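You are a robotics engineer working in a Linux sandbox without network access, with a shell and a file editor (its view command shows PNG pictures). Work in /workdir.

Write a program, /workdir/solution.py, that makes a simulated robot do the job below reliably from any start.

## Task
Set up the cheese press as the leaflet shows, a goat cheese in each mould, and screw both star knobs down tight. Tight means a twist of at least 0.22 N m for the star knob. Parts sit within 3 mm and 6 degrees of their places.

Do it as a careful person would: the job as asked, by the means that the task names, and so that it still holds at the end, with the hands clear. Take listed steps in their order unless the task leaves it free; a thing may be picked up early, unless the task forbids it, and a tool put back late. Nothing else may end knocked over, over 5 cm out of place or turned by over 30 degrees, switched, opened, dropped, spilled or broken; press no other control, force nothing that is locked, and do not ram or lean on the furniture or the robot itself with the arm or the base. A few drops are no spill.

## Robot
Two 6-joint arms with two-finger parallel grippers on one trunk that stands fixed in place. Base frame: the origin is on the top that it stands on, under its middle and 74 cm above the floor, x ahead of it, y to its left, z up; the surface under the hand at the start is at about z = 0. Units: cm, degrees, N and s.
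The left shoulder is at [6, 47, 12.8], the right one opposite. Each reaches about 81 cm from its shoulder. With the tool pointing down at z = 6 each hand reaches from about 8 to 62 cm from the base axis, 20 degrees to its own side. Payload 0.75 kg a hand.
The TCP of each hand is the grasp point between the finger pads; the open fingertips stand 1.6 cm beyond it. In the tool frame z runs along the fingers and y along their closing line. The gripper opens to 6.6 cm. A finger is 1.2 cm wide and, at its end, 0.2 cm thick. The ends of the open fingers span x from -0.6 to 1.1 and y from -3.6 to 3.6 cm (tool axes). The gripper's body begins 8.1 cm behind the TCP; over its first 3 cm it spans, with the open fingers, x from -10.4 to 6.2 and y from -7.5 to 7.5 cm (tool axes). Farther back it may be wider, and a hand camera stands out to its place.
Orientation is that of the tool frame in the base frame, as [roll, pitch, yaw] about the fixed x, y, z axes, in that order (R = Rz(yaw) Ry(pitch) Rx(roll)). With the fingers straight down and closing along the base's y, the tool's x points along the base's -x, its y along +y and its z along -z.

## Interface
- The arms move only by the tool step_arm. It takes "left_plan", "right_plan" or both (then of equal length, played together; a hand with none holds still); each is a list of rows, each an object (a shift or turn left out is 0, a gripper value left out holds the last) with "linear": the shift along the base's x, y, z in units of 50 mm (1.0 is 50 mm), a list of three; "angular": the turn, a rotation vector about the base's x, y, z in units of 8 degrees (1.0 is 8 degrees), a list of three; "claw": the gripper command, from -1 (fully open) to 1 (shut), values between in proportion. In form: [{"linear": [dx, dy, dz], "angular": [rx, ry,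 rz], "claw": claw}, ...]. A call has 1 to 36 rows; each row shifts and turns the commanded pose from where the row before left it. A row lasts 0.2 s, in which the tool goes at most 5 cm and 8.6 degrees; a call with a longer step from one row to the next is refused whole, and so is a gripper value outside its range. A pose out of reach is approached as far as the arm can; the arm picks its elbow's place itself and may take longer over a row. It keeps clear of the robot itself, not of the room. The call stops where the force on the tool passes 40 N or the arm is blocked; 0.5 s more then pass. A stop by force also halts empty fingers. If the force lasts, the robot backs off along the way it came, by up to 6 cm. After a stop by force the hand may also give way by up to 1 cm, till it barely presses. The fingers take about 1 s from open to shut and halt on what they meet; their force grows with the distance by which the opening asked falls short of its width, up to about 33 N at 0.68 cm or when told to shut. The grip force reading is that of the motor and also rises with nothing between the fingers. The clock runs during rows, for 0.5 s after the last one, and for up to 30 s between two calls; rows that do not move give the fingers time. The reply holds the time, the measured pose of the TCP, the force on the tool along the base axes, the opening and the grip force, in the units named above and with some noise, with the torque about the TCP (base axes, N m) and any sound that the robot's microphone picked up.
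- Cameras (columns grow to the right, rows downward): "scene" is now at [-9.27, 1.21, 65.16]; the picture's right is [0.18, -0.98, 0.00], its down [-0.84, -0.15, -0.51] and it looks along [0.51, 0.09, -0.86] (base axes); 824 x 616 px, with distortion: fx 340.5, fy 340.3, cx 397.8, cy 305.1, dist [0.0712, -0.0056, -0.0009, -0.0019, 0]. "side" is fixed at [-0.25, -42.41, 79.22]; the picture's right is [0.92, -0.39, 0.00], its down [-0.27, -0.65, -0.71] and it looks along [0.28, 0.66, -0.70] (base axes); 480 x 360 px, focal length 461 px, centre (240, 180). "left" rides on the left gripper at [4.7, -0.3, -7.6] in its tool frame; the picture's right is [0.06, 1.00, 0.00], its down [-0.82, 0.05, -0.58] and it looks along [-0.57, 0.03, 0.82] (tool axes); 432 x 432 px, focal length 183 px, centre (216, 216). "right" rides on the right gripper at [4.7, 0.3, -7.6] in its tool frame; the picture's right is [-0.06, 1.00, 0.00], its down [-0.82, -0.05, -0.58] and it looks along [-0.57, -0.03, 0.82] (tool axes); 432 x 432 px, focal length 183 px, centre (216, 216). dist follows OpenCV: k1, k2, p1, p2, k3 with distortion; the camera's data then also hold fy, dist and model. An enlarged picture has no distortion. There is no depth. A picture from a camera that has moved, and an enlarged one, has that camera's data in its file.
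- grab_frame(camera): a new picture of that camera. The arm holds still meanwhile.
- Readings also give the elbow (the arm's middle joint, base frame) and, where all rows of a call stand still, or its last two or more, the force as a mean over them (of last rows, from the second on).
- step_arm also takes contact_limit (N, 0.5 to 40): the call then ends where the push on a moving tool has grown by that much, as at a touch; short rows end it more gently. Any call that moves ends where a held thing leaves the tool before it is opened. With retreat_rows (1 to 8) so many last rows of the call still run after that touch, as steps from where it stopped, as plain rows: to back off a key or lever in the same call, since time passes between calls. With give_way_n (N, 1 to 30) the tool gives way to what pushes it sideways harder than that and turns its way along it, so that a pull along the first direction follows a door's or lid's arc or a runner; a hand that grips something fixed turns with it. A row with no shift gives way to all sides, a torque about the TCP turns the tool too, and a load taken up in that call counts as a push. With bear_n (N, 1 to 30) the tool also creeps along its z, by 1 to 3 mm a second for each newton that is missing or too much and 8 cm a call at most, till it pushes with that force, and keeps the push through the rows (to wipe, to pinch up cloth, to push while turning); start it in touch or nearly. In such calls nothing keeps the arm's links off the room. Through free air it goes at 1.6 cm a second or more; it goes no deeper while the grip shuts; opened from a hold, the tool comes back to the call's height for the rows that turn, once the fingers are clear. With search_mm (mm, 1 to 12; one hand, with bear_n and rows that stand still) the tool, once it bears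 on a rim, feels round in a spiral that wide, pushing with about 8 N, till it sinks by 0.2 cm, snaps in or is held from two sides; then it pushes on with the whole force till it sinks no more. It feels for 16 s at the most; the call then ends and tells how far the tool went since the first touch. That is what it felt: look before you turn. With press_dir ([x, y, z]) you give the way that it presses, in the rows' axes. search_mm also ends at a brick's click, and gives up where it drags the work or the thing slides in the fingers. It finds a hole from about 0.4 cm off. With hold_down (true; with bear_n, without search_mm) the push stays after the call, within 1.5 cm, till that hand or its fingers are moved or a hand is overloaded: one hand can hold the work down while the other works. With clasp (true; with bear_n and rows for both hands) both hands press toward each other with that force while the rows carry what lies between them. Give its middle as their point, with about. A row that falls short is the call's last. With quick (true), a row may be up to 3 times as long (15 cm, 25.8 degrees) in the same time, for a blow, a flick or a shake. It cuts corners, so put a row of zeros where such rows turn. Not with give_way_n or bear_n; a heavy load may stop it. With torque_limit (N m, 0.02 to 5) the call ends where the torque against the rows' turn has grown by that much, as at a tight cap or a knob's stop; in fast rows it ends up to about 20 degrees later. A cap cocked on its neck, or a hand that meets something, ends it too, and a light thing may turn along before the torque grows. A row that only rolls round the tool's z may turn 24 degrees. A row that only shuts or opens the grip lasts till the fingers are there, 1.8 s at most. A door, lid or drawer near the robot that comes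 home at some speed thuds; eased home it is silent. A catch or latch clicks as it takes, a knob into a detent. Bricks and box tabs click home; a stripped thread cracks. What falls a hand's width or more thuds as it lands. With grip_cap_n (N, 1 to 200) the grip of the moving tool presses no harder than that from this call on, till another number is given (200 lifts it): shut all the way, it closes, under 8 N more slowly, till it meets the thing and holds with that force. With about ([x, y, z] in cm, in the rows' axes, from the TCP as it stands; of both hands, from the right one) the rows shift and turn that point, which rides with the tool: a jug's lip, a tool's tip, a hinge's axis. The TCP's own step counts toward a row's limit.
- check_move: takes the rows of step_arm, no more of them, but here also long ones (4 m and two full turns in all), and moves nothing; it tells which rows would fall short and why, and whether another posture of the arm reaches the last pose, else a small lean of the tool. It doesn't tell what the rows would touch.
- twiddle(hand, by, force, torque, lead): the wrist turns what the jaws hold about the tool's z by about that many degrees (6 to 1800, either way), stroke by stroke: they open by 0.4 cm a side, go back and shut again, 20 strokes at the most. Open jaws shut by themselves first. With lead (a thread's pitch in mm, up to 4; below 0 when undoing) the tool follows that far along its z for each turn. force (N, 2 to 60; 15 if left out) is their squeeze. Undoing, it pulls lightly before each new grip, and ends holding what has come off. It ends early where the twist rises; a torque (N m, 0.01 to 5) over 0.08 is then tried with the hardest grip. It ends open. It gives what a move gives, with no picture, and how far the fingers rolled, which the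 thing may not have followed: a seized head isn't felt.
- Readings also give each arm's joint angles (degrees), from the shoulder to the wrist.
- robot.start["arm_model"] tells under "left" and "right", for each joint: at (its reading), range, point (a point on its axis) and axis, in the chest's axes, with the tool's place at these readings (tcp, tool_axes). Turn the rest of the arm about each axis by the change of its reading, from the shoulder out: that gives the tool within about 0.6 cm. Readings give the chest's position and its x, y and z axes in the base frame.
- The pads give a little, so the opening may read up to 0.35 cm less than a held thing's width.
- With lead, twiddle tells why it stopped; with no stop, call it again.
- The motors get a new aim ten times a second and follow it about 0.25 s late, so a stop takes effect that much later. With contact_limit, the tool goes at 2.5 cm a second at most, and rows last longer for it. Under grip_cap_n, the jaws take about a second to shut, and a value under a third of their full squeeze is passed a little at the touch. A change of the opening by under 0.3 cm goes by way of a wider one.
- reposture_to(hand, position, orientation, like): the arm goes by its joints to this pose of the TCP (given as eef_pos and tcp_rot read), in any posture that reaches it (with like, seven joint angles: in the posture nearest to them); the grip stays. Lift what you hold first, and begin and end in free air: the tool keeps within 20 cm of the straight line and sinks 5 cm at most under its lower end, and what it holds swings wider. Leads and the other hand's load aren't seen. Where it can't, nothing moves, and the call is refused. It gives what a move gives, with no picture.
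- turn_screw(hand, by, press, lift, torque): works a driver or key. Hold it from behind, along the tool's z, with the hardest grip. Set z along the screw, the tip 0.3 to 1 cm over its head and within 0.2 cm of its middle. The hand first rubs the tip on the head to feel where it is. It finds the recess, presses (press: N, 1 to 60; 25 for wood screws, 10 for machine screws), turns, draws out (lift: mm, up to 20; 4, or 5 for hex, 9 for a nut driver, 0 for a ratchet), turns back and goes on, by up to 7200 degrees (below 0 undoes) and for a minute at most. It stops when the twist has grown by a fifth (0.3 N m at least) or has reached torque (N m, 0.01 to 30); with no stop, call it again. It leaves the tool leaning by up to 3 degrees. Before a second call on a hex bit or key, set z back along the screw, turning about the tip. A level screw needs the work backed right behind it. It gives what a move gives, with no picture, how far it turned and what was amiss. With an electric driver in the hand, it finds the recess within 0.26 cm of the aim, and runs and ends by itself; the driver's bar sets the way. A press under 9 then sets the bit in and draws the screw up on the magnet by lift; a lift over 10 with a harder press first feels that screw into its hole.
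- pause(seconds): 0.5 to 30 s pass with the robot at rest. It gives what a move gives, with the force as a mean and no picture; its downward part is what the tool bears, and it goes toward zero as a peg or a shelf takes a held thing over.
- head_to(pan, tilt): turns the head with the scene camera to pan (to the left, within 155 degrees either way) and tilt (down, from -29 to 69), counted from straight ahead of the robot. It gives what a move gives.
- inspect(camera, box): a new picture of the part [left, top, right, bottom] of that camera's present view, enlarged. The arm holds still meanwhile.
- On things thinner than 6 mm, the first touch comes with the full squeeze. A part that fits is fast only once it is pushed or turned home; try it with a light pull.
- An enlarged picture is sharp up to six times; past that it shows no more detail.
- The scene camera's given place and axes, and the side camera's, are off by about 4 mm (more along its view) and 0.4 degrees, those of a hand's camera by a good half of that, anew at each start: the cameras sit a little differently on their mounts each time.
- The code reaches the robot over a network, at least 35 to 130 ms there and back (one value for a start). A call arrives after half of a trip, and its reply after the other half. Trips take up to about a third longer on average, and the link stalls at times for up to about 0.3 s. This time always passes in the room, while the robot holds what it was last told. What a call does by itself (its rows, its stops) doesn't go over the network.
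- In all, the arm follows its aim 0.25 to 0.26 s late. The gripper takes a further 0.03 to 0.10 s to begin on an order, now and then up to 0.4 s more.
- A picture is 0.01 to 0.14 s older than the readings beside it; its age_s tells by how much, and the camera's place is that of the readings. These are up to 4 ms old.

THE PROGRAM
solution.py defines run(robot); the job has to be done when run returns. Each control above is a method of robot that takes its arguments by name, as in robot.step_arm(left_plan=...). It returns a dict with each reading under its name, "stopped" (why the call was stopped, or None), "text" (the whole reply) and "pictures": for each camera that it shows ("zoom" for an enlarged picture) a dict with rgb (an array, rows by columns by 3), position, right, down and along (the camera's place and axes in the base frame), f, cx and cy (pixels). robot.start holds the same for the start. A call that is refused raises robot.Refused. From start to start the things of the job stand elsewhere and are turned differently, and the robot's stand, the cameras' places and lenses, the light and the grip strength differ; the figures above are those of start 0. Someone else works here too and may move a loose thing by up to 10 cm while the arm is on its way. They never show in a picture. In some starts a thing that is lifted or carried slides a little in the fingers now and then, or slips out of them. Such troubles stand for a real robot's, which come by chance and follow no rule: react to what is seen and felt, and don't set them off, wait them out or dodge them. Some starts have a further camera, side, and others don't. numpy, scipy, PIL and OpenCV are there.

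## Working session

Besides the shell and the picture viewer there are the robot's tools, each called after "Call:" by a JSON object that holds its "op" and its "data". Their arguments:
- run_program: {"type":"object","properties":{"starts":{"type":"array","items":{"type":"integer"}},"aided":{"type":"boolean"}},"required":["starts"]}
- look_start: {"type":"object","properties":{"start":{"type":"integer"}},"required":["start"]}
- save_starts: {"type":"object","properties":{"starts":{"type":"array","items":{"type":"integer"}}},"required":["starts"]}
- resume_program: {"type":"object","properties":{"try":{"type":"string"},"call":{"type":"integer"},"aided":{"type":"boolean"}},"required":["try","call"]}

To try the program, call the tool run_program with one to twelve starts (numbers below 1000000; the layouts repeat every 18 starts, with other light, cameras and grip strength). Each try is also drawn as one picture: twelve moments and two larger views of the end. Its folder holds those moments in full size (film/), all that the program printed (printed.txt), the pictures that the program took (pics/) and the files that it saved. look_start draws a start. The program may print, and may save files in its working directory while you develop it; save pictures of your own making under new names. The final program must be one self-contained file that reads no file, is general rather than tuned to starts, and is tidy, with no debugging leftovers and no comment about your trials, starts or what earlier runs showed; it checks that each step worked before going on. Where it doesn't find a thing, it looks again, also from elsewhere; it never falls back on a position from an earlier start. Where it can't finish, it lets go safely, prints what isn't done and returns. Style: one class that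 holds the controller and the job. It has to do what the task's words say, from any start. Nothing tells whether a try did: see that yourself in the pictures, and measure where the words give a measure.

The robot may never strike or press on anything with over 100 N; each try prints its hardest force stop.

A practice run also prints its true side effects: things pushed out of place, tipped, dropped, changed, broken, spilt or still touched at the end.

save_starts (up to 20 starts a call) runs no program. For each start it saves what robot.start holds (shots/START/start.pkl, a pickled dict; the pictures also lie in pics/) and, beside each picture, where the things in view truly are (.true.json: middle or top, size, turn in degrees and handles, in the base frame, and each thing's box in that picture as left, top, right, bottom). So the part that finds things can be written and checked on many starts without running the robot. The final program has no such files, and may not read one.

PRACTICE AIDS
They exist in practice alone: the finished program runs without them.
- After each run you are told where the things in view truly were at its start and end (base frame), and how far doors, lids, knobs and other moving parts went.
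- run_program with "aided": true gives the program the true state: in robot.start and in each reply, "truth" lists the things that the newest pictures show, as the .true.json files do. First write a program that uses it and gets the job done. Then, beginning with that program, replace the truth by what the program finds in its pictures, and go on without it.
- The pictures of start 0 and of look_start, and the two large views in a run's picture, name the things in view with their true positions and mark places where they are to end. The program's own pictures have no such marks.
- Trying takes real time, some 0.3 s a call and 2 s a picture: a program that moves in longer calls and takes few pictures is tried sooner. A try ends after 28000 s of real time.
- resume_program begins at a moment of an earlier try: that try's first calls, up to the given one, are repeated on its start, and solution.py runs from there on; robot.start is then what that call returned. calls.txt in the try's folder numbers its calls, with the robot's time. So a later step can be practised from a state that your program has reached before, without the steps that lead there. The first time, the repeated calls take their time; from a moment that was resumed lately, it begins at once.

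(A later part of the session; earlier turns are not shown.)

```bash
cd /workdir; cp final_028.py solution.py; sed -n 1,420p src/c_job.py
```

```text
# ---------------------------------------------------------------- the job

WANTED = dict(base=1, plate=1, bar=1, board=1, mould=3, cheese=3, follower=3, spring=2, knob=2, collar=4)
PARK = {'left': (30, 49, 28), 'right': (32, -40, 28)}
OVERVIEWS = {'left': [(28, 26, 25), (24, 36, 24), (34, 22, 24)], 'right': [(27, -10, 25), (22, -16, 25), (32, -16, 24)]}
HEAD_POSES = [(12, 56), (2, 61), (22, 51)]
MIDDLE_AIMS = [(30, 31, 3), (30, -3, 3)]
OUTER_AIMS = [(8, 20, 0), (8, -16, 0), (32, -30, 0), (50, 45, 0), (50, -15, 0)]
SEARCH_PLACES = [(32, -6, 4), (32, 12, 4), (22, 26, 4), (11, 10, 4), (14, -14, 4), (42, 28, 4), (30, 42, 4), (40, -18, 4)]
# Offsets along and across the press, and turns, with which a part is offered to its slot.
OFFERS = [(0, 0, 0), (0, 0, 0), (0, 0.12, 0), (0, -0.12, 0), (0.12, 0, 0), (-0.12, 0, 0), (0, 0, 0.4), (0, 0, -0.4),
          (0.15, 0.15, 0), (-0.15, -0.15, 0), (0.15, -0.15, 0), (-0.15, 0.15, 0)]
# Where a knob touches its rod, as a distance and a direction from the rod's middle: first on the rim, then ring by ring.
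PROBES = [(0.45, 90), (0, 0), *((0.18, a) for a in (180, 120, 240, 0, 60, 300)), (0, 0),
          *((0.34, a) for a in range(0, 360, 33))]
NESTING = ('plate', 'mould')
SWEEP, PITCH, TIGHT = 165, 0.125, 0.32
PATIENCE = 14


class Mishap(Exception):
    """A step didn't go as planned."""


def new_slot(kind, on, T, mouth=0.0, drop=0.1):
    """A place for a part, on another one or on the table. It is entered at the height mouth, and let go at drop."""
    return Record(kind=kind, on=on, T=T, mouth=mouth, drop=drop, part=None, turns=0.0, stops=0)


def new_slots():
    """The leaflet's steps in their order."""
    base = new_slot('base', None, pose())
    plate = new_slot('plate', base, pose((0, 0, 2.4)), 0.6)
    moulds = [new_slot('mould', plate, pose((k * POCKET_X, 0, 0.42)), 0.68) for k in (1, 0, -1)]
    slots = [base, plate] + moulds
    slots += [new_slot('cheese', mould, pose((0, 0, 0.4)), 5.2) for mould in moulds]
    slots += [new_slot('follower', mould, pose((0, 0, 4.2)), 1.4, 0.55) for mould in moulds]
    z = 11.0
    for kind, thickness in (('bar', 1.6), ('collar', 0.8), ('spring', 3.6), ('collar', 0.8)):
        slots += [new_slot(kind, base, pose((k * ROD_X, 0, z)), ROD_TOP - z) for k in ((0,) if kind == 'bar' else (1, -1))]
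        z += thickness
    return slots + [new_slot('knob', base, pose((k * ROD_X, 0, ROD_TOP))) for k in (1, -1)]


def seat_of(slot):
    return slot.on.part.T @ slot.T if slot.on else slot.T


def drift_of(slot):
    """How far the part in a slot stands, along x and y, from its place over the base."""
    return (slot.part.T - seat_of(slot))[:2, 3] + drift_of(slot.on) if slot.on else np.zeros(2)


def over_seat(slot, turn, z, offer=(0, 0, 0)):
    """The pose of a part that is turned against its seat and offered to it at a height."""
    return seat_of(slot) @ pose((*offer[:2], z), (0, 0, offer[2])) @ turn


def drop_for(slot, grip):
    """How far over its seat a part is let go: the fingertips stay clear of the seat, and of a mould's rim."""
    return max(slot.drop, 0.2 - fingertips(grip, slot.kind)[:, 2].min() + (slot.mouth + 0.2) * (slot.kind == 'cheese'))


def rise_for(part, grip):
    """How far above its grip the hand is when the fingertips are just clear of the part."""
    points = part_points(part.kind)
    return put(part.T, points[np.abs(points[:, 0]) < 5])[:, 2].max() + 0.7 - fingertips(part.T @ grip, part.kind)[:, 2].min()


class CheesePress:
    """Moves the arms, keeps track of the parts and builds the press."""

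    def __init__(self, robot):
        self.robot = robot
        self.arms = [new_arm(name, robot.start['arm_model'][name], robot.start['chest position']) for name in PARK]
        self.slots = new_slots()
        self.parts = []
        self.fixtures = [new_part('turret', pose((*arm.shoulder[:2], 0))) for arm in self.arms] + [new_part('trunk', pose())]
        self.head = self.head_doubt = None
        self.tries, self.ghosts, self.vain_searches, self.dead_ends = [], [], [], 0
        self.note(robot.start)

    # ------------------------------------------------------------ what is where

    def standing(self):
        return [p for p in self.parts if p.state != 'held']

    def obstacles(self, but=()):
        return [p for p in self.standing() + self.fixtures if all(p is not other for other in but)]

    def press_parts(self):
        return [p for p in self.parts if p.state in ('anchor', 'set')]

    def missing(self):
        return {kind: n - sum(p.kind == kind for p in self.parts) for kind, n in WANTED.items()}

    def glimpsed(self, kind):
        """The stray parts of a kind that no hand has looked at closely."""
        return [p for p in self.parts if p.kind == kind and p.state == 'stray' and not p.checked]

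    def forget(self, part):
        self.parts = [p for p in self.parts if p is not part]

    def open_slots(self):
        """The empty slots of the leaflet's present step."""
        for _, step in itertools.groupby(self.slots, lambda slot: slot.kind):
            empty = [slot for slot in step if not slot.part]
            if empty:
                return empty
        return []

    def left_to_do(self):
        return ([f'a {slot.kind} is not in its place' for slot in self.slots if not slot.part]
                + ['a knob is not tight' for slot in self.slots[-2:] if slot.stops < 2])

    # ------------------------------------------------------------ moving

    def note(self, reply):
        """Takes over the readings of a reply."""
        for arm in self.arms:
            tool = pose(reply[arm.name + '_eef_pos'])
            tool[:3, :3] = Rotation.from_euler('xyz', reply[arm.name + '_tcp_rot'], degrees=True).as_matrix()
            rough = np.array(reply[arm.name + '_joint angles'])[JOINTS]
            fine = joints_for(arm, tool, rough, as_read=True)
            arm.q = rough if fine is None else fine
            arm.opening = reply[arm.name + '_opening']
            if arm.held and arm.opening < GRIPS[arm.held.kind][0] - 0.8:
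                self.forget(arm.held)
                arm.held = None
            if arm.held:
                arm.held.T = true_pose(arm) @ inv(arm.grip)
        return reply

    def step(self, arm, rows, **options):
        """Plays rows; tells whether they ran to their end. Only a limit on the torque may stop them."""
        held = arm.held
        stopped = self.note(self.robot.step_arm(**{arm.name + '_plan': rows}, **options))['stopped']
        if stopped:
            arm.lead = play_of(arm, arm.q)[1]
        if held and not arm.held:
            raise Mishap(f'the {held.kind} has slipped out of the fingers')
        if stopped and not ('torque_limit' in options and 'torque' in stopped):
            raise Mishap(f'the {arm.name} arm was stopped: {stopped}')
        return not stopped

    def play(self, arm, path):
        """Leads the arm through these joint readings; the commands allow for the joints' friction and sag.

        It gives by how much the joints stay behind beyond their friction.
        """
        half, sag = play_of(arm, arm.q)
        q, lead = arm.q, arm.lead
        last, rows = chain(arm, q + lead - sag)[0], []
        for target in path:
            half, sag = play_of(arm, target)
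            q, lead = target, np.clip(np.clip(lead, -half, half) + (target - q) * half / 0.04, -half, half)
            aim = chain(arm, q + lead - sag)[0]
            way = gap(last, aim)
            n = int(max(norm(way[:3]) / 3.5, norm(way[3:]) / 8)) + 1
            rows += [{'linear': (way[:3] / 5 / n).tolist(), 'angular': (way[3:] / 8 / n).tolist()}] * n
            last = aim
        q0, lead0 = arm.q, arm.lead  # DBG
        for k in range(0, len(rows), 36):
            self.step(arm, rows[k:k + 36])
        self.record(arm, q0, lead0, q, lead, len(rows), False)  # DBG
        lead = q + lead - arm.q
        arm.lead = np.clip(lead, -half, half)
        return lead - arm.lead

    def line(self, arm, goal):
        """The joint readings along the straight way to a pose, as far as the arm reaches."""
        start, path = true_pose(arm), [arm.q]
        way = gap(start, goal)
        n = int(max(norm(way[:3]) / 1.2, norm(way[3:]) / 6)) + 1
        for k in range(1, n + 1):
            q = joints_for(arm, moved(start, way * k / n), path[-1])
            if q is None:
                break
            path.append(q)
        return path[1:] or path

    def steer(self, arm, goal, within=0.15):
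        """Goes straight to a pose, and corrects till the fingers, or what they hold, are that near their places."""
        points = np.array([(0, y * arm.opening / 2, TIP) for y in (-1, 1)])
        if arm.held:
            points = put(inv(arm.grip), rims(SHAPES[arm.held.kind][0]))
        for k in range(9):
            now = true_pose(arm)
            miss = max(np.linalg.norm((put(goal, points) - put(now, points)) * (1, 1, 0.5), axis=1).max(),
                       0.07 * norm(gap(now, goal)[3:]))
            if miss < within * (1 + 0.15 * k) or k == 8:
                break
            self.play(arm, self.line(arm, goal))
        self.log('    steer', k, 'miss %.2f' % miss)  # DBG
        if miss > within + 0.4:
            raise Mishap(f'the {arm.name} hand does not get to its place')

    def lower(self, arm, goal, pace):
        """Lowers the hand in short steps to a pose, and eases off where something holds it up. It gives the height left."""
        left = true_pose(arm)[2, 3] - goal[2, 3]
        for z in np.linspace(left, 0, int(abs(left) / pace) + 2)[1:]:
            behind = 0
            for _ in range(2):
                behind += self.play(arm, self.line(arm, shifted(goal, (0, 0, z))))
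                left = true_pose(arm)[2, 3] - goal[2, 3]
                self.log('      lower %.2f' % z, gap(shifted(goal, (0, 0, z)), true_pose(arm)), self.robot.last[arm.name + '_contact_force'])  # DBG
                if not 0.15 < left - z < 0.4:
                    break
            if left - z > 0.15:
                arm.lead += behind
                self.play(arm, [arm.q])
                break
        return left

    def rise(self, arm, by):
        self.play(arm, self.line(arm, shifted(true_pose(arm), (0, 0, by))))

    def route(self, arm, start, end):
        """Joint readings that lead from start to end over all that lies between; None if the arm can't rise so far."""
        bulk = hand_points(arm.opening)
        if arm.held:
            bulk = np.vstack([bulk, put(inv(arm.grip), part_points(arm.held.kind))])
        postures = np.linspace(start, end, int((np.abs(end - start) / (3, 3, 3, 6, 6, 7)).max()) + 3)
        tools = [true_pose(arm, q) for q in postures]
        points = np.array([np.vstack([put(T, bulk), forearm(arm, q)]) for T, q in zip(tools, postures)])
        need = np.pad(lifts(points, self.obstacles(), 1.5), 1)
        heights = arch(np.max([need[:-2], need[1:-1], need[2:]], 0))
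        up, down = (np.linspace(0, h, int(h / 1.5) + 2)[1:] if h else [] for h in heights[[0, -1]])
        stops = [(0, h) for h in up] + list(enumerate(heights)) + [(-1, heights[-1] - h) for h in [0, *down]]
        path = []
        for k, h in stops:
            path.append(joints_for(arm, shifted(tools[k], (0, 0, h)), postures[k]) if h else postures[k])
            if path[-1] is None:
                return None
        return path

    def travel(self, arm, goal):
        """Takes the hand through free air to a pose."""
        end = posture_at(arm, goal)
        if end is None:
            raise Mishap(f'the {arm.name} arm is at the end of its reach')
        path = self.route(arm, arm.q, end)
        ends = [(true_pose(arm), arm.q), (goal, end)]
        for far, angle, (T, q) in itertools.product((7, 14), range(0, 360, 45), ends):
            if path:
                break
            via = joints_for(arm, shifted(T, put(pose(turn=(0, 0, angle)), (far, 0, 0))), q)
            legs = via is not None and (self.route(arm, arm.q, via), self.route(arm, via, end))
            path = legs and all(legs) and legs[0] + legs[1]
            self.log('    via', far, angle, bool(path))  # DBG
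        if not path:
            raise Mishap(f'no way is free for the {arm.name} arm')
        self.play(arm, path)

    def park(self, arm):
        if norm(true_pose(arm)[:3, 3] - PARK[arm.name]) > 4:
            self.travel(arm, facing_down(PARK[arm.name], 0))

    def ready(self, arm):
        """Gets the other arm out of this one's way, and has this one learn its errors if it hasn't yet."""
        for other in self.arms:
            if other is not arm:
                self.park(other)
        if not arm.calibrated:
            self.calibrate(arm)

    def set_gape(self, arm, opening):
        arm.shut = False
        self.step(arm, [{'claw': 1 - 2 * min(opening / OPEN, 1)}])

    def grab(self, arm, kind, force):
        """Shuts the fingers; tells whether they have met a thing as wide as this kind."""
        arm.shut = True
        self.step(arm, [{'claw': 1}] + [{}] * 3, grip_cap_n=force)
        self.log('  gripped', kind, arm.opening, self.robot.last[arm.name + '_finger_force'])  # DBG
        return -0.6 < arm.opening - GRIPS[kind][0] < 0.25

    # ------------------------------------------------------------ seeing with the head

    def picture(self, camera, middle, size):
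        box = [round(float(m + side * s / 2)) for side in (-1, 1) for m, s in zip(middle, size)]
        return new_view(self.robot.inspect(camera=camera, box=box)['pictures']['zoom'])

    def head_views(self, aims, zoom=2.9):
        """Enlarged pictures around these places, without what the arms and the leaflet cover."""
        size = np.array(self.head.free.shape[::-1])
        half = size / zoom / 2
        views = [self.picture('scene', np.clip(project(self.head, aim), half, size - half), 2 * half) for aim in aims]
        for view in views:
            view.T = self.head.T
            mask_fixtures(view, self.fixtures)
            for arm in self.arms:
                mask_arm(view, arm)
        return views

    def find_press(self):
        """Finds the leaflet, the base and the parts, and corrects the pose of the head's camera by them."""
        for arm in self.arms:
            self.park(arm)
        for pan, tilt in HEAD_POSES:
            self.note(self.robot.head_to(pan=pan, tilt=tilt))
            self.head = new_view(self.robot.grab_frame(camera='scene')['pictures']['scene'])
            views = self.head_views(MIDDLE_AIMS)
            sheet = find_leaflet(views)
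            leaflet = new_part('leaflet', upright(sheet.T, sheet.T[:3, 3]))
            for view in views if sheet.score > 0.5 else ():
                mask_fixtures(view, [leaflet])
            parts = find_parts(views, WANTED, [], 0.45)
            base = next((p for p in parts if p.kind == 'base'), None)
            if base:
                break
        else:
            raise Mishap('the base is not to be seen')
        foot = project(views[0], leaflet.T[:3, 3])
        for reaches in ((7, 5, 4), (3, 2)):
            fit(views, [(p, on_table(p.kind, 0.5)) for p in parts], parts, spread((0, 0, 0.6), (0.4, 0.4, 0)), reaches)
        self.head.T, self.head_doubt = views[0].T, spread(0.3, 0.25)
        leaflet.T[:3, 3] = on_level(views[0], foot, 0)
        if sheet.score <= 0.5:
            leaflet.T[0, 3] = max(put(p.T, part_points(p.kind))[:, 0].max() for p in parts) + 1.3
        base.T = pose(base.T[:3, 3], (0, 0, wrap(yaw_of(base.T) + 90, 180) - 90))
        base.state, self.slots[0].part, self.parts = 'anchor', base, parts
        self.fixtures.append(leaflet)
        self.log('leaflet', leaflet.T[:2, 3], round(sheet.score, 2))  # DBG
        self.track_press(self.press_views(ROD_TOP))
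        self.survey()

    def press_views(self, top):
        """Close views of both ends of the press, up to this height."""
        return self.head_views(put(self.slots[0].part.T, [(k * 0.8 * ROD_X, 0, top / 2 + 1) for k in (-1, 1)]), 5)

    def track_press(self, views):
        """Follows the press, which may slide on the table, and refines the pose of the head's camera by it."""
        base, press = self.slots[0].part, self.press_parts()

        def carry(motion):
            for part in press:
                part.T = motion @ part.T
        before, eye = base.T, self.head.T  # DBG
        motion, match = search(views, press, self.parts, (1.5, 1.5, 0, 0, 0, 6), base.T[:3, 3], 1500, 3)
        if match < 0.3:
            for found in find_parts(views, {'base': 1}, [], 0.45):
                turn = wrap(yaw_of(found.T) - yaw_of(base.T), 180)
                motion = pose(found.T[:3, 3], (0, 0, turn)) @ pose(-base.T[:3, 3])
        carry(motion)
        start = base.T
        doubt = fit(views, [(base, on_table('base', 0.2))], self.parts, self.head_doubt, (6, 4, 3, 2))[0]
        motion, base.T = base.T @ inv(start), start
        self.log('   press', gap(before, motion @ start), gap(eye, views[0].T), round(match, 2), round(base.score, 2))  # DBG
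        if base.score < 0.3:
            raise Mishap('the base is not to be seen')
        carry(motion)
        self.head.T, self.head_doubt = views[0].T, doubt + spread(0.01, 0.01)
        self.draw(views, press)  # DBG

    def gauge_press(self):
        """Measures where the plate and the moulds sit within the play of their seats."""
        views = self.press_views(ROD_TOP)
        self.track_press(views)
        before = [(p, p.T) for p in self.press_parts() if p.kind in NESTING]
        fit(views, [(p, on_table(p.kind, 0.08)) for p, _ in before], self.parts, reaches=(4, 3, 2))
        self.log('   gauge', *['%s %s>%s %.2f/%d' % (p.kind[:2], self.local(T), self.local(p.T), p.score, p.shown) for p, T in before])  # DBG
        for part, T in before:
            if part.score < 0.45:
                part.T = T

    def survey(self):
        """Takes stock with the head's camera: follows the press and the parts, and looks for those that are gone."""
        for arm in self.arms:
            self.park(arm)
        views = self.head_views(MIDDLE_AIMS)
        self.track_press(views)
        for part in [p for p in self.parts if p.state in ('loose', 'stray')]:
            seen = new_part(part.kind, part.T)
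            doubt = on_table(part.kind, 0.3) if part.state == 'loose' else spread(0.1, 1)
            fit(views, [(seen, doubt)], [seen if p is part else p for p in self.parts], reaches=(5, 4, 3, 2))
            if seen.shown > 15 and seen.score < (0.4 if part.kind == 'board' or part.checked else 0.55):
                self.log('   gone', part.kind, part.T[:3, 3], round(seen.score, 2))  # DBG
                self.forget(part)
            elif seen.shown > 15 and part.state == 'loose':
                part.T, part.score = seen.T, seen.score
        self.find_standing(views, GRIPS)
        if any(self.missing()[kind] for kind in GRIPS):
            self.find_standing(self.head_views(OUTER_AIMS), GRIPS)
        for kind in GRIPS:
            self.find_lying(views, kind)
        self.log('survey', {k: n for k, n in self.missing().items() if n}, ' '.join('%s(%.1f,%.1f):%.2f' % (p.kind[:3] + '?' * (p.state == 'stray'), *p.T[:2, 3], p.score) for p in self.parts if p.state != 'set'))  # DBG
        self.draw(views, self.parts)  # DBG

    def find_standing(self, views, kinds):
        """Adds the missing parts of these kinds that the views show standing on the table or the board."""
        wanted = {kind: n for kind, n in self.missing().items() if kind in (*kinds, 'board')}
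        self.parts += find_parts(views, wanted, self.standing(), 0.72)

    def find_lying(self, views, kind, hints=()):
        """Adds the missing parts of a kind that the views show in any way; after vain searches, fainter sightings count."""
        seats = [shifted(seat_of(s), (0, 0, z)) for s in self.open_slots() if s.kind == kind for z in (0, s.mouth)]
        while self.missing()[kind]:
            part, merit = find_stray(views, kind, self.standing(), seats, hints, self.ghosts)
            self.log('   stray', kind, round(merit, 2), *([middle_of(part), part.T[:3, 2]] if part else []))  # DBG
            if merit < max(0.56 - 0.1 * self.vain_searches.count(kind), 0.3):
                break
            self.parts.append(part)

    def look_from_head(self, arm):
        """Corrects the hand's pose by how the head's camera shows the long part that it holds over the press."""
        part = arm.held
        views = self.press_views(part.T[2, 3])
        self.track_press(views)
        arm.doubt[14:, 14:] += spread(0.12, 0.25)
        expected = expect(arm, inv(arm.grip))
        part.T = expected.T
        part.T = search(views, [part], self.parts, (0.9, 0.9, 0, 0, 0, 2), part.T[:3, 3], 1500, 2)[0] @ part.T
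        off = np.r_[np.zeros(6), gap(expected.T, part.T)]
        doubt = fit(views, [(part, expected.doubt)], self.parts, reaches=(7, 5, 3, 2), off=off)[1]
        self.log('   head', gap(expected.T, part.T), round(part.score, 2), round(part.shown))  # DBG
        self.draw(views, [part])  # DBG
        if part.score > 0.45:
```

```bash
cd /workdir; sed -n 700,1098p src/c_job.py
```

```text
        """The next move toward filling a slot: straight there, or to a free spot from where the way is easier."""
        for state in ('stray', 'loose'):
            parts = [p for p in self.parts if p.kind == slot.kind and p.state == state]
            if parts:
                break
        best = self.choose(parts, slot)
        handicap = 2 if state == 'loose' and slot.kind not in LONG else 8
        for spot in self.free_spots(slot.kind, self.arms, parts[0].T[:3, 3]) if best.cost > handicap + 3 else ():
            way = self.choose(parts, spot)
            if way.cost + handicap < best.cost:
                way.cost = max(way.cost, self.choose([new_part(slot.kind, spot.T)], slot).cost) + handicap
                best = min(best, way, key=lambda way: way.cost)
            if best.cost < handicap + 3:
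                break
        best.cost < np.inf and self.log('plan', slot.kind, state, best.arm.name, 'cost %.1f' % best.cost, best.facing[:2, 3], 'yaw %.0f' % yaw_of(best.facing), best.grip[:3, 2], '' if best.slot.on else best.slot.T[:2, 3])  # DBG
        return best

    def way_out(self, part):
        """The arm, its pose on a part's back and the shift that bring the part to where it has more room, a long one flat."""
        on_edge, others = part.kind in LONG and abs(part.T[2, 2]) < 0.5, self.obstacles([part])
        spot = pose(back_of(part))
        touches = [(lean / 15 + 3 * off, pose((-off, 0, 0), (0, 180 - lean, 0)) @ pose((-PAD_X, 0, -TIP)))
                   for lean in (0, 15, 30, 42) for off in (0, 0.8)[:1 + (part.kind == 'collar')]]
        ways = []
        for arm, (cost, touch) in itertools.product(self.arms, touches):
            more, facing = self.stance(arm, None, spot, touch, (0, 5), [part])
            ways.append((cost ** 2 + more, arm, facing @ touch))
        cost, arm, tool = min(ways, key=lambda way: way[0])
        steps = np.array([[put(pose(turn=(0, 0, angle)), (far, 0, 0))]
                          for far in (0, 1.5, 3, 4.5, 6) for angle in range(0, 360, 30)])
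        costs = 0.2 * np.linalg.norm(steps[:, 0], axis=1) + 99 * on_edge * (np.abs(steps[:, 0] @ part.T[:3, 2]) < 4)
        for share, weight in ((0.3, 0.5), (0.65, 0.5), (1, 2)):
            room = clearances(put(part.T, part_points(part.kind)) + share * steps, others)
            costs += weight * (np.maximum(2.5 - room, 0) ** 2).sum(0)
            costs += 99 * (clearances(put(tool, hand_points(0)) + share * steps, others).min(0) < 0.28)
        step = steps[costs.argmin(), 0]
        if cost == np.inf or lowest(part) > BASE_TOP + 1 or not step.any():
            raise Mishap(f'the {part.kind} can be neither gripped nor slid free')
        self.log('way out', part.kind, arm.name, 'cost %.1f' % cost, spot[:3, 3], step, tool[:3, 2])  # DBG
        return arm, tool, step

    # ------------------------------------------------------------ handling

    def pick(self, arm, part, grip):
        kind, rise, expected, axis = part.kind, rise_for(part, grip), middle_of(part), part.T[:3, 2]
        self.tries.append(part.T @ grip)
        self.travel(arm, shifted(part.T @ grip, (0, 0, rise + 3)))
        self.set_gape(arm, gape_for(kind))
        for z, aim in ((rise + 3, None), (rise, expected)):
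            self.steer(arm, shifted(part.T @ grip, (0, 0, z)), 0.7 if aim is None else 0.2)
            self.look(arm, part, aim)
            if part.score < (0.7 if kind in LONG and part.state == 'loose' else 0.5) or norm(middle_of(part) - expected) > 0.9:
                part.state, part.checked = 'stray', False
                self.tries.pop()
                raise Mishap(f'the {kind} is not where it was')
            if part.T[:3, 2] @ axis < 0:
                raise Mishap(f'the {kind} lies the other way round')
        part.T, part.state, part.checked = shifted(part.T, (0, 0, max(-lowest(part), 0))), 'stray', False
        self.steer(arm, shifted(part.T @ grip, (0, 0, rise)), 0.08)
        if self.lower(arm, part.T @ grip, 0.6) > 0.3:
            raise Mishap(f'the fingers did not get down beside the {kind}')
        self.steer(arm, part.T @ grip, 0.1)
        off = put(inv(part.T @ grip), true_pose(arm)[:3, 3])
        if not self.grab(arm, kind, SQUEEZE[kind]):
            raise Mishap(f'the fingers did not close on the {kind}')
        self.tries.pop()
        self.ghosts, self.vain_searches, self.dead_ends = [], [], 0
        arm.held, arm.grip, part.state = part, grip @ pose(off * (1, 0, 1)), 'held'
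        self.rise(arm, 2.5)
        self.look_in_hand(arm, middle_of(part))

    def sink(self, arm, goal, pace):
        """Lowers the held part to a pose. It gives the height that its foot has left, also where it gave in the fingers."""
        self.lower(arm, goal @ arm.grip, pace)
        self.look_in_hand(arm, middle_of(arm.held))
        solid = SHAPES[arm.held.kind][0]
        foot = np.c_[solid.rim * (1, bool(solid.r)), np.zeros(len(solid.rim))]
        return (put(arm.held.T, foot) - put(goal, foot))[:, 2].max()

    def line_up(self, arm, slot, turn, grip):
        """Looks at a slot from just above it; at a rod from a little aside, so that the held part doesn't hide its top."""
        kind, on_rod = slot.kind, slot.on and slot.kind in ON_ROD
        place = over_seat(slot, turn, slot.mouth + 2) @ pose((2, 0, 0)) if on_rod else over_seat(slot, turn, slot.mouth + 3.3)
        self.steer(arm, place @ arm.grip, 0.4 if on_rod else 0.2 if kind in LONG else 0.12)
        self.look(arm, aim=None if kind in LONG else put(seat_of(slot), (0, 0, slot.mouth + (0 if on_rod else 1.5))))
        if not slot.on:
            return
        if norm(gap(grip, arm.grip)[3:]) > 7 or (kind == 'knob' and askew(arm.grip)):
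            raise Mishap(f'the {kind} has turned in the fingers')
        if kind in LONG:
            self.look_from_head(arm)
            self.steer(arm, over_seat(slot, turn, slot.mouth + 0.7) @ arm.grip, 0.15)
            self.look_from_head(arm)
        elif share_found(self.press_parts()) < 0.35:
            raise Mishap('the press is not where it was')
        elif on_rod:
            self.steer(arm, over_seat(slot, turn, slot.mouth + 1.4) @ arm.grip, 0.3)

    def centre(self, arm, slot, turn):
        """Shifts the held part, within the play of its seat, toward its place over the base, lest the errors add up."""
        if slot.kind in LONG:
            self.look_from_head(arm)
        goal = over_seat(slot, turn, drop_for(slot, arm.grip) + 0.15)
        goal[:2, 3] -= np.clip(drift_of(slot.on), -0.06, 0.06)
        self.log('  centre1', slot.kind, arm.name, self.local(arm.held.T), self.local(goal))  # DBG
        for k in range(8):
            if norm((arm.held.T - goal)[:3, 3] * (1, 1, 0.2)) < 0.04 + 0.005 * k:
                break
            self.play(arm, self.line(arm, goal @ arm.grip))
        self.log('  centre2', slot.kind, k, self.local(arm.held.T), 'z %.2f tilt %.1f' % ((arm.held.T - goal)[2, 3], tilt_of(arm.held.T)))  # DBG
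        self.draw(self.hand_views(arm), [new_part(slot.kind, inv(arm.grip))]) if slot.kind == 'cheese' else None  # DBG

    def put_down(self, arm, slot):
        """Brings the held part over the slot and lowers it in; a knob stays over its rod.

        A part that is held up at the mouth is lined up anew. Further in, as at the end of a rod's thread, it first hops.
        """
        kind, grip, level = slot.kind, arm.grip, slot.mouth
        cost, facing = self.stance_at(arm, slot, grip)
        if cost == np.inf:
            raise Mishap(f'there is no room to set the {kind} down')
        turn = inv(seat_of(slot)) @ facing
        self.travel(arm, over_seat(slot, turn, slot.mouth + 3.5) @ arm.grip)
        self.look(arm)
        for k, offer in enumerate(OFFERS):
            if level == slot.mouth:
                self.line_up(arm, slot, turn, grip)
            if slot.on and kind == 'knob':
                return
            self.steer(arm, over_seat(slot, turn, level + 0.35, offer) @ arm.grip, 0.05 if level == slot.mouth else 0.08)
            z, pace, left = level + 1.6, 0.25, 0
            while left <= 0.33 and z > drop_for(slot, arm.grip) + 0.15:
                z = max(z - 2.4, drop_for(slot, arm.grip))
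                left, pace = self.sink(arm, over_seat(slot, turn, z, offer), pace), 0.6
                self.log('  sunk' if left <= 0.33 else '  BLOCKED', kind, offer, 'z %.1f left %.2f' % (z, left))  # DBG
            level = z + left
            if left <= 0.33 and slot.on and kind in (*NESTING, 'cheese'):
                self.centre(arm, slot, turn)
            if left <= 0.33 or not slot.on or level < min(slot.mouth - 0.5, drop_for(slot, arm.grip) + 0.9):
                return
            if level > slot.mouth - 0.5 or k % 3 == 2:
                self.rise(arm, 2.2 + max(slot.mouth - level, 0))
                level = slot.mouth
        raise Mishap(f'the {kind} did not go into its place')

    def release(self, arm, slot):
        """Lets go of the held part in a slot, and checks that it sits there."""
        part, seat = arm.held, seat_of(slot)
        arm.held, part.state, part.checked = None, 'stray', False
        self.set_gape(arm, gape_for(part.kind))
        if tilt_of(part.T) < 60:
            part.T = upright(part.T, (*part.T[:2, 3], seat[2, 3]))
        top = seat[2, 3] + max(height(part.kind), slot.mouth)
        self.rise(arm, top + 2.8 - fingertips(true_pose(arm), part.kind)[:, 2].min())
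        self.examine(arm, part)
        if part.state == 'stray':
            raise Mishap(f'the {part.kind} does not sit in its place')

    def lay_aside(self, arm):
        """Sets the held part on a free spot of the table."""
        spots = self.free_spots(arm.held.kind, [arm], arm.held.T[:3, 3])
        ways = [(*self.stance_at(arm, spot, arm.grip), spot) for spot in spots]
        if not ways:
            raise Mishap(f'there is no room to set the {arm.held.kind} down')
        _, (_, facing, spot) = min(enumerate(ways), key=lambda pair: pair[1][0] + 0.3 * pair[0])
        self.log('lay aside', spot.kind, spot.T[:2, 3], ['%.1f' % way[0] for way in ways])  # DBG
        try:
            self.put_down(arm, spot)
        except Mishap:
            self.tries.append(facing @ arm.grip)
            raise
        self.release(arm, spot)

    def slide_free(self, part):
        """Presses the shut fingertips on a part that is hemmed in or on edge, and draws it free."""
        arm, tool, step = self.way_out(part)
        self.ready(arm)
        self.set_gape(arm, 0)
        self.travel(arm, shifted(tool, (0, 0, 5)))
        before = middle_of(part)
        self.look(arm, part)
        if part.score > 0.5:
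            tool = shifted(tool, middle_of(part) - before + (0, 0, 0.3))
            self.steer(arm, shifted(tool, (0, 0, 3)), 0.15)
            if self.lower(arm, tool, 0.6) < 0.6:
                self.step(arm, [{}] * 6 + [{'linear': (step / 5 / 14).tolist()}] * 14, bear_n=4, press_dir=[0, 0, -1])
            self.log('  slid', true_pose(arm)[:3, 3] - tool[:3, 3], self.robot.last[arm.name + '_contact_force'])  # DBG
            self.rise(arm, 5)
        self.forget(part)
        self.survey()

    def carry(self, way):
        """Takes a part to a slot or a free spot; a knob is started on its thread."""
        self.ready(way.arm)
        way.part.T = way.facing
        self.pick(way.arm, way.part, way.grip)
        self.trouble(way)  # DBG
        if way.slot.on and way.slot.on.kind in NESTING:
            self.gauge_press()
        self.put_down(way.arm, way.slot)
        if way.slot.on and way.slot.kind == 'knob':
            self.start_thread(way.arm, way.slot)
        else:
            self.release(way.arm, way.slot)

    def make_room(self, kind):
        """Helps with a part that no hand can take: by a second look, by clearing a neighbour away or by drawing it free."""
        part = min((p for p in self.parts if p.kind == kind and p.state != 'set'), key=lambda p: p.state != 'stray')
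        part.checked = False
        self.dead_ends += 1
        if kind not in LONG:
            if self.dead_ends % 2:
                raise Mishap(f'no {kind} can be brought to its place')
            near = {beside(part, p.T[:3, 3])[0].min(): p for p in self.parts if p.state == 'loose' and p.kind in GRIPS}
            for other in (near[far] for far in sorted(near) if far < 5.5 and near[far] is not part):
                for spot in itertools.islice(self.free_spots(other.kind, self.arms, other.T[:3, 3]), 3):
                    way = self.choose([other], spot)
                    if way.cost < 8:
                        self.log('clear', other.kind, other.T[:2, 3], spot.T[:2, 3])  # DBG
                        self.carry(way)
                        self.dead_ends = 1
                        return
        self.slide_free(part)

    def fill(self, slot):
        """Does the next move toward filling the slot."""
        if self.glimpsed(slot.kind) or self.missing()[slot.kind]:
            self.seek(slot.kind)
            return
        if slot.kind in ON_ROD:
            self.track_press(self.press_views(ROD_TOP))
        way = self.plan(slot)
        if way.cost == np.inf:
            self.make_room(slot.kind)
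            return
        self.carry(way)
        if way.slot.on and slot.kind == 'bar':
            self.survey()

    # ------------------------------------------------------------ the knobs

    def roll(self, arm, end, pace=23, **options):
        """Rolls the wrist toward the end of its clockwise (1) or anticlockwise (-1) sweep; tells whether it went freely."""
        axis = chain(arm, arm.q + arm.lead - play_of(arm, arm.q)[1])[1][5]
        by = -np.sign(axis[2]) * end * SWEEP - arm.q[5]
        n = int(abs(by) / pace) + 1
        before = true_pose(arm)  # DBG
        free = self.step(arm, [{'angular': (axis * by / n / 8).tolist()}] * min(n, 36), **options)
        self.log('    roll', arm.name, 'by %.0f to %.1f' % (by, arm.q[5]), (true_pose(arm) - before)[:3, 3], true_pose(arm)[:3, 2], self.robot.last[arm.name + '_contact_force'], self.robot.last[arm.name + '_torque'], arm.opening)  # DBG
        return free

    def knob_grip(self, arm, knob):
        """The hand's pose on the knob that is nearest to its present one."""
        facing = yaw_of(true_pose(arm) @ inv(grip_of('knob', 0)))
        return pose(knob.T[:3, 3], (0, 0, facing + wrap(yaw_of(knob.T) - facing, 60))) @ grip_of('knob', 0)

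    def screw(self, arm, slot, knob, pace):
        """Turns the knob in the fingers by one sweep of the wrist, or till it is tight; tells whether it went freely."""
        start, yaw = arm.q[5], yaw_of(knob.T)
        free = self.roll(arm, 1, pace, torque_limit=TIGHT)
        angle = abs(arm.q[5] - start)
        slot.turns += angle / 360
        slot.T[2, 3] = ROD_TOP - min(slot.turns, 7) * PITCH
        knob.T = pose((*knob.T[:2, 3], slot.T[2, 3]), (0, 0, yaw - angle))
        return free

    def take_knob(self, arm, slot):
        """Grips a knob on its rod."""
        self.steer(arm, self.knob_grip(arm, slot.part), 0.1)
        if not self.grab(arm, 'knob', 33):
            if arm.opening < 2:
                self.forget(slot.part)
                slot.part, slot.turns, slot.stops, slot.T[2, 3] = None, 0.0, 0, ROD_TOP
            raise Mishap('the fingers did not close on the knob')

    def wind_back(self, arm, knob):
        """Opens the fingers around a knob, rolls back for the next sweep and looks where the knob is."""
        self.set_gape(arm, gape_for('knob'))
        self.roll(arm, -0.8)
        self.look(arm, knob, middle_of(knob))

    def find_thread(self, arm, slot):
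        """Touches the rod with the held knob at place after place, till it sinks in and stays down as it is turned."""
        knob, heights, rim = arm.held, [], ROD_TOP + 0.2
        facing = upright(knob.T, (*seat_of(slot)[:2, 3], 0))
        for far, angle in PROBES:
            goal = shifted(facing, put(pose(turn=(0, 0, yaw_of(facing) + angle)), (far, 0, rim))) @ arm.grip
            self.steer(arm, shifted(goal, (0, 0, 0.4)), 0.05)
            self.lower(arm, shifted(goal, (0, 0, -0.7)), 0.2)
            heights.append(knob.T[2, 3])
            self.log('  probe', arm.name, far, angle, put(inv(facing), knob.T[:3, 3]) - (0, 0, ROD_TOP), 'rim %.2f' % (rim - ROD_TOP))  # DBG
            if len(heights) > 1 and heights[-1] < rim - 0.17:
                free = self.roll(arm, 1, 12, torque_limit=TIGHT)
                self.look_in_hand(arm, middle_of(knob))
                self.log('  turned', free, 'depth %.2f' % (rim - knob.T[2, 3]))  # DBG
                if free and knob.T[2, 3] < rim - 0.2:
                    return
                self.roll(arm, -1)
            rim = np.median(heights[-3:])
            self.rise(arm, rim + 0.4 - knob.T[2, 3])
        raise Mishap('the knob does not take the thread')

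    def start_thread(self, arm, slot):
        """Screws the held knob on till the thread holds it."""
        knob = arm.held
        self.find_thread(arm, slot)
        knob.T = upright(knob.T, seat_of(slot)[:3, 3] - (0, 0, PITCH))
        arm.held, knob.state, slot.part, slot.turns = None, 'set', knob, 1.8 * SWEEP / 360
        self.wind_back(arm, knob)
        self.take_knob(arm, slot)
        self.screw(arm, slot, knob, 23)
        self.wind_back(arm, knob)
        self.rise(arm, 3)

    def tighten(self):
        """Screws both knobs down by turns. Each hand holds its knob while the other turns, so the press stays put."""
        pairs = list(zip(self.arms, sorted(self.slots[-2:], key=lambda slot: -seat_of(slot)[1, 3])))
        for arm, slot in pairs:
            knob = slot.part
            facing = pose(knob.T[:3, 3], (0, 0, straight_yaw(arm, knob.T[:3, 3]) + 0.8 * SWEEP))
            self.travel(arm, shifted(facing @ grip_of('knob', 0), (0, 0, 3)))
            self.wind_back(arm, knob)
            self.steer(arm, shifted(self.knob_grip(arm, knob), (0, 0, 2)), 0.1)
        while any(slot.stops < 2 for _, slot in pairs):
            self.checkpoint('tighten')  # DBG
            for arm, slot in pairs:
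                self.take_knob(arm, slot)
            for arm, slot in pairs:
                if slot.stops < 2:
                    free = self.screw(arm, slot, slot.part, 3 if slot.stops else 12 if slot.turns > 4.7 else 23)
                    slot.stops = 0 if free or slot.turns < 5 else slot.stops + 1
                    self.log('  knob', arm.name, 'turns %.2f' % slot.turns, slot.stops)  # DBG
                    if slot.turns > 12 or not (free or slot.stops):
                        raise Mishap('a knob does not come tight')
            for arm, _ in pairs:
                self.set_gape(arm, gape_for('knob'))
            for arm, slot in pairs:
                if any(slot.stops < 2 for _, slot in pairs):
                    self.wind_back(arm, slot.part)

    # ------------------------------------------------------------ the whole

    def get_clear(self):
        """Lets go of what is gripped but not carried, and lifts the hands straight off their work."""
        self.note(self.robot.pause(seconds=2))
        for arm in self.arms:
            if arm.shut and not arm.held:
                self.set_gape(arm, arm.opening + 1.4)
        for arm in self.arms:
            if norm(true_pose(arm)[:3, 3] - PARK[arm.name]) > 4:
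                self.rise(arm, np.clip(ROD_TOP + 5 - true_pose(arm)[2, 3], 3, 7))

    def advance(self, troubled):
        """Does the next piece of the job; after a mishap, it first empties the hands and takes stock."""
        if troubled:
            self.withdraw()
        if not self.parts:
            self.find_press()
        elif troubled:
            self.survey()
        self.checkpoint((self.open_slots() or [Record(kind='tighten')])[0].kind)  # DBG
        if self.open_slots():
            self.fill(self.open_slots()[0])
        else:
            self.tighten()

    def withdraw(self):
        """Sets down what a hand still holds, and takes both hands clear."""
        self.get_clear()
        for arm in self.arms:
            if arm.held:
                self.lay_aside(arm)
        for arm in self.arms:
            self.park(arm)

    def attempt(self, action, *arguments):
        """Tells whether an action went through without a mishap."""
        try:
            action(*arguments)
        except (Mishap, self.robot.Refused) as mishap:
            self.log('MISHAP', mishap)  # DBG
            print(f'Trouble: {mishap}.')
            return False
        return True

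    def work(self):
        fewest, idle, fine = np.inf, 0, True
        while self.left_to_do() and idle < PATIENCE:
            fine = self.attempt(self.advance, not fine)
            idle = 0 if len(self.left_to_do()) < fewest else idle + 1
            fewest = min(fewest, len(self.left_to_do()))
        if not any(self.attempt(self.withdraw) for _ in range(3)):
            print('Not done: the hands are not clear.')
        for item in self.left_to_do():
            print(f'Not done: {item}.')


def run(robot):
    CheesePress(robot).work()
```

```bash
cd /workdir; cat t57.py; python3 t57.py 029; python3 t57.py 030; cat t50.py; sed -n 1,110p src/a_vision.py
```

```text
import glob,re,sys,numpy as np
np.set_printoptions(precision=3,suppress=True,linewidth=200)
S={}
for d in sorted(glob.glob(f'runs/{sys.argv[1]}_start*')):
    done={'plate':0,'mould':0,'cheese':0,'follower':0};st={}
    for l in open(d+'/log.txt'):
        w=l.split()
        if len(w)<5: continue
        if w[2]=='examine' and w[4]=='True' and w[3] in done: done[w[3]]+=1
        if w[2]=='gauge':
            g=np.array([x.split() for x in re.findall(r'>\[([^]]*)\]',l)],float)
            key=0 if not done['mould'] else 1 if len(g)==4 and not done['cheese'] else 2 if done['cheese']>=3 and not done['follower'] else 3 if done['follower']>=3 else None
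            if key is not None: st[key]=g
    for k,g in st.items(): S.setdefault(k,[]).append(g)
    print(d[-3:],*[np.linalg.norm(st[k],axis=1).round(2) for k in sorted(st)])
for k,v in sorted(S.items()):
    v=np.array([g for g in v if len(g)==len(v[0])]);print(['plate','moulds','cheeses','followers'][k],'plate mean',v[:,0].mean(0),'sd',v[:,0].std(0),*(['| mould mean',v[:,1:].reshape(-1,2).mean(0),'sd',v[:,1:].reshape(-1,2).std(0),'rms %.3f'%np.sqrt((v[:,1:]**2).sum(2).mean())] if k else []))
212 [0.06] [0.08 0.12 0.08 0.06] [0.1  0.2  0.08 0.2 ] [0.1  0.22 0.09 0.17]
213 [0.1] [0.01 0.01 0.12 0.09] [0.01 0.08 0.15 0.11] [0.02 0.12 0.16 0.2 ]
214 [0.09] [0.1  0.05 0.04 0.18] [0.11 0.1  0.11 0.18] [0.14 0.2  0.17 0.21]
215 [0.04] [0.13 0.12 0.15 0.  ] [0.04 0.12 0.14 0.  ] [0.03 0.15 0.14 0.  ]
216 [0.07] [0.06 0.06 0.04 0.08] [0.01 0.06 0.1  0.14] [0.03 0.17 0.12 0.21]
217 [0.05] [0.01 0.1  0.07 0.14] [0.02 0.06 0.11 0.14] [0.11 0.23 0.13 0.22]
218 [0.03] [0.04 0.18 0.07 0.05] [0.04 0.17 0.09 0.05] [0.05 0.2  0.23 0.06]
219 [0.05] [0.02 0.06 0.08 0.03] [0.01 0.13 0.12 0.08] [0.12 0.22 0.24 0.22]
220 [0.08] [0.03 0.07 0.07 0.13] [0.01 0.14 0.14 0.19] [0.07 0.22 0.11 0.26]
221 [0.09] [0.   0.02 0.14 0.17] [0.02 0.14 0.17 0.08] [0.04 0.13 0.23 0.09]
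222 [0.11] [0.08 0.   0.12 0.02] [0.08 0.13 0.14 0.26] [0.08 0.12 0.17 0.27]
223 [0.02] [0.01 0.11 0.03 0.05] [0.01 0.18 0.11 0.17] [0.05 0.22 0.09 0.17]
plate plate mean [-0.012 -0.015] sd [0.036 0.058]
moulds plate mean [ 0.029 -0.014] sd [0.038 0.039] | mould mean [ 0.017 -0.051] sd [0.062 0.049] rms 0.096
cheeses plate mean [0.034 0.011] sd [0.038 0.013] | mould mean [ 0.078 -0.027] sd [0.076 0.077] rms 0.136
followers plate mean [0.061 0.012] sd [0.042 0.028] | mould mean [ 0.119 -0.07 ] sd [0.08  0.086] rms 0.181
224 [0.01] [0.06 0.15 0.15 0.09] [0.09 0.07 0.15 0.17] [0.09 0.05 0.18 0.17]
225 [0.04] [0.08 0.1  0.09 0.11] [0.09 0.22 0.18 0.25] [0.1  0.22 0.18 0.29]
226 [0.07] [0.08 0.06 0.09 0.19] [0.08 0.09 0.23 0.19] [0.09 0.13 0.25 0.23]
227 [0.04] [0.11 0.14 0.26 0.11] [0.12 0.2  0.26 0.14] [0.12 0.22 0.28 0.14]
228 [0.03] [0.12 0.06 0.05 0.06] [0.19 0.13 0.08 0.06] [0.2  0.15 0.11 0.06]
229 [0.04] [0.09 0.07 0.08 0.08] [0.09 0.08 0.12 0.06] [0.09 0.08 0.13 0.11]
230 [0.04] [0.04 0.12 0.11 0.15] [0.07 0.13 0.07 0.03] [0.07 0.13 0.07 0.02]
231 [0.12] [0.07 0.06 0.14 0.1 ] [0.1  0.02 0.1  0.16] [0.1  0.01 0.11 0.22]
232 [0.02] [0.05 0.06 0.05 0.15] [0.04 0.16 0.1  0.22] [0.04 0.16 0.11 0.22]
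233 [0.03] [0.06 0.13 0.06 0.1 ] [0.05 0.04 0.13 0.2 ] [0.04 0.09 0.14 0.23]
234 [0.07] [0.08 0.04 0.16 0.13] [0.11 0.18 0.19 0.14] [0.12 0.17 0.2  0.17]
235 [0.08] [0.1  0.09 0.16 0.19] [0.12 0.09 0.21 0.26] [0.12 0.16 0.21 0.27]
plate plate mean [-0.015 -0.029] sd [0.036 0.032]
moulds plate mean [ 0.043 -0.01 ] sd [0.053 0.045] | mould mean [ 0.054 -0.049] sd [0.072 0.061] rms 0.119
cheeses plate mean [ 0.058 -0.008] sd [0.07  0.048] | mould mean [ 0.091 -0.088] sd [0.063 0.071] rms 0.158
followers plate mean [ 0.063 -0.007] sd [0.069 0.051] | mould mean [ 0.098 -0.103] sd [0.066 0.074] rms 0.173
import re,sys,numpy as np
np.set_printoptions(precision=2,suppress=True,linewidth=200)
from collections import defaultdict
A=defaultdict(list)
for l in open(sys.argv[1]):
    s=l.split()[0]
    P=[(m[0].strip().split()[-1],np.array(eval(m[1])),float(m[2])) for m in re.findall(r'([a-z ]+) middle (\[[^]]*\]), turned (-?[\d.]+)',l)]
    # base frame from the base, the bar and what sits on the rods
    rod=[p for k,p,_ in P if k in('collar','spring')]
    L=np.mean([p[:2] for p in rod if p[1]>P[0][1][1]],0);R=np.mean([p[:2] for p in rod if p[1]<P[0][1][1]],0)
    u=(L-R)/np.linalg.norm(L-R);v=np.array([u[1],-u[0]])
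    c=np.mean([P[0][1][:2],P[0][1][:2],(L+R)/2,[p for k,p,_ in P if k=='bar'][0][:2]],0)
    out=[];loc={}
    for kind in('plate','mould','cheese','follower'):
        for k,p,_ in P:
            if k==kind:
                a=np.array([(p[:2]-c)@u,(p[:2]-c)@v]);i=int(round(a[0]/6.6));a[0]-=6.6*i;loc[kind,i]=a
                A[kind,i].append(a)
                if kind!='plate':
                    par=loc['plate',0] if kind=='mould' else loc['mould',i]
                    A[kind+'-parent',i].append(a-par)
    print(s,' '.join('%s %s'%(k[:3],' '.join('%.2f'%np.linalg.norm(loc[k,i]) for i in(1,0,-1) if (k,i) in loc)) for k in('plate','mould','cheese','follower')))
for k,v in sorted(A.items()): v=np.array(v);print(k,'mean',v.mean(0),'sd',v.std(0),'max %.2f'%np.linalg.norm(v,axis=1).max())
"""Sets up the cheese press: plate, moulds, cheeses, followers, bar, collars, springs, collars and knobs.

The parts are found by fitting their outlines to the pictures. The same fits tell where each hand truly is
and how a part lies in the fingers. Lengths are in cm, angles in degrees; a pose is a 4 x 4 matrix.
"""
import itertools
from types import SimpleNamespace as Record

import cv2
import numpy as np
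from scipy.linalg import block_diag
from scipy.spatial.transform import Rotation

# ---------------------------------------------------------------- poses


def pose(place=(0, 0, 0), turn=(0, 0, 0)):
    """The pose with this origin and rotation vector."""
    T = np.eye(4)
    T[:3, :3] = cv2.Rodrigues(np.radians(np.array(turn, float)))[0]
    T[:3, 3] = place
    return T


def inv(T):
    return np.linalg.inv(T)


def put(T, points):
    return np.asarray(points, float) @ T[:3, :3].T + T[:3, 3]


def shifted(T, step):
    return pose(step) @ T


def moved(T, step, about=None):
    """T after a shift step[:3] and a turn step[3:] about its own origin or a given point."""
    about = T[:3, 3] if about is None else about
    return pose(about + step[:3], step[3:]) @ pose(-about) @ T


def gap(A, B):
    """The shift and turn that take A to B."""
    return np.r_[B[:3, 3] - A[:3, 3], Rotation.from_matrix(B[:3, :3] @ A[:3, :3].T).as_rotvec(degrees=True)]


def norm(v):
    return float(np.linalg.norm(v))


def yaw_of(T):
    return float(np.degrees(np.arctan2(T[1, 0], T[0, 0])))


def tilt_of(T):
    return float(np.degrees(np.arccos(np.clip(T[2, 2], -1, 1))))


def upright(T, place):
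    """The pose at this place that stands upright and faces the way that T does."""
    return pose(place, (0, 0, yaw_of(T)))


def wrap(angle, period=360):
    return (angle + period / 2) % period - period / 2


# ---------------------------------------------------------------- the shapes of the parts


def prism(rim, z0, z1, bevel, **more):
    """An upright solid with this outline. Its edges are drawn a little inside where they are rounded."""
    along = np.roll(rim, -1, 0) - np.roll(rim, 1, 0)
    along /= np.linalg.norm(along, axis=1, keepdims=True)
    fields = dict(bore=0, sign=1, lines=True, feet=True, creases=True, solid=True, weight=1.0)
    return Record(rim=rim, out=along[:, ::-1] * [1, -1], z0=z0, z1=z1, inset=0.29 * bevel, **{**fields, **more})


def disc(r, z0, z1, x=0.0, bevel=0.0, lobe=0.0, **more):
    a = np.linspace(0, 2 * np.pi, 72 if lobe else int(np.clip(24 * r, 24, 56)), endpoint=False)
    radius = r + lobe * np.cos(6 * a)
    rim = np.c_[x + radius * np.cos(a), radius * np.sin(a)]
    return prism(rim, z0, z1, bevel, **{'x': x, 'r': r, 'half': None, 'lines': not lobe, **more})


def block(hx, hy, z0, z1, x=0.0, bevel=0.0, **more):
    u = np.linspace(-1, 1, max(5, int(2.2 * hx)) + 2)[1:-1] * hx
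    v = np.linspace(-1, 1, max(5, int(3.0 * hy)) + 2)[1:-1] * hy
    sides = [np.c_[u, 0 * u - hy], np.c_[0 * v + hx, v], np.c_[-u, 0 * u + hy], np.c_[0 * v - hx, -v]]
    solid = prism(np.vstack(sides) + [x, 0], z0, z1, bevel, x=x, r=None, half=(hx, hy), lines=False, **more)
    solid.out = np.vstack([np.tile(n, (len(s), 1)) for s, n in zip(sides, [(0, -1), (1, 0), (0, 1), (-1, 0)])])
    return solid


def ring(r, z, x=0.0, **more):
    """The rim of a hole or a face: an edge without a solid."""
    return disc(r, z, z, x, solid=False, lines=False, feet=False, **{'sign': 0, **more})


def flat(corners, z):
    """A chain of edges at the height z, drawn with its solid on the left."""
    sides = [np.linspace(a, b, int(3 * norm(np.subtract(b, a))) + 9)[1:-1] for a, b in zip(corners, corners[1:])]
    chain = prism(np.vstack(sides), z, z, 0, x=0, r=None, solid=False, lines=False, feet=False)
    chain.out = np.vstack([np.tile((s[1] - s[0])[::-1] * [1, -1] / norm(s[1] - s[0]), (len(s), 1)) for s in sides])
    return chain


BASE_TOP, ROD_X, ROD_TOP, POCKET_X, OPEN = 2.35, 13.5, 18.6, 6.6, 6.6
STAIRS = [*range(13), 14, 16, 19, 23, 28]
```

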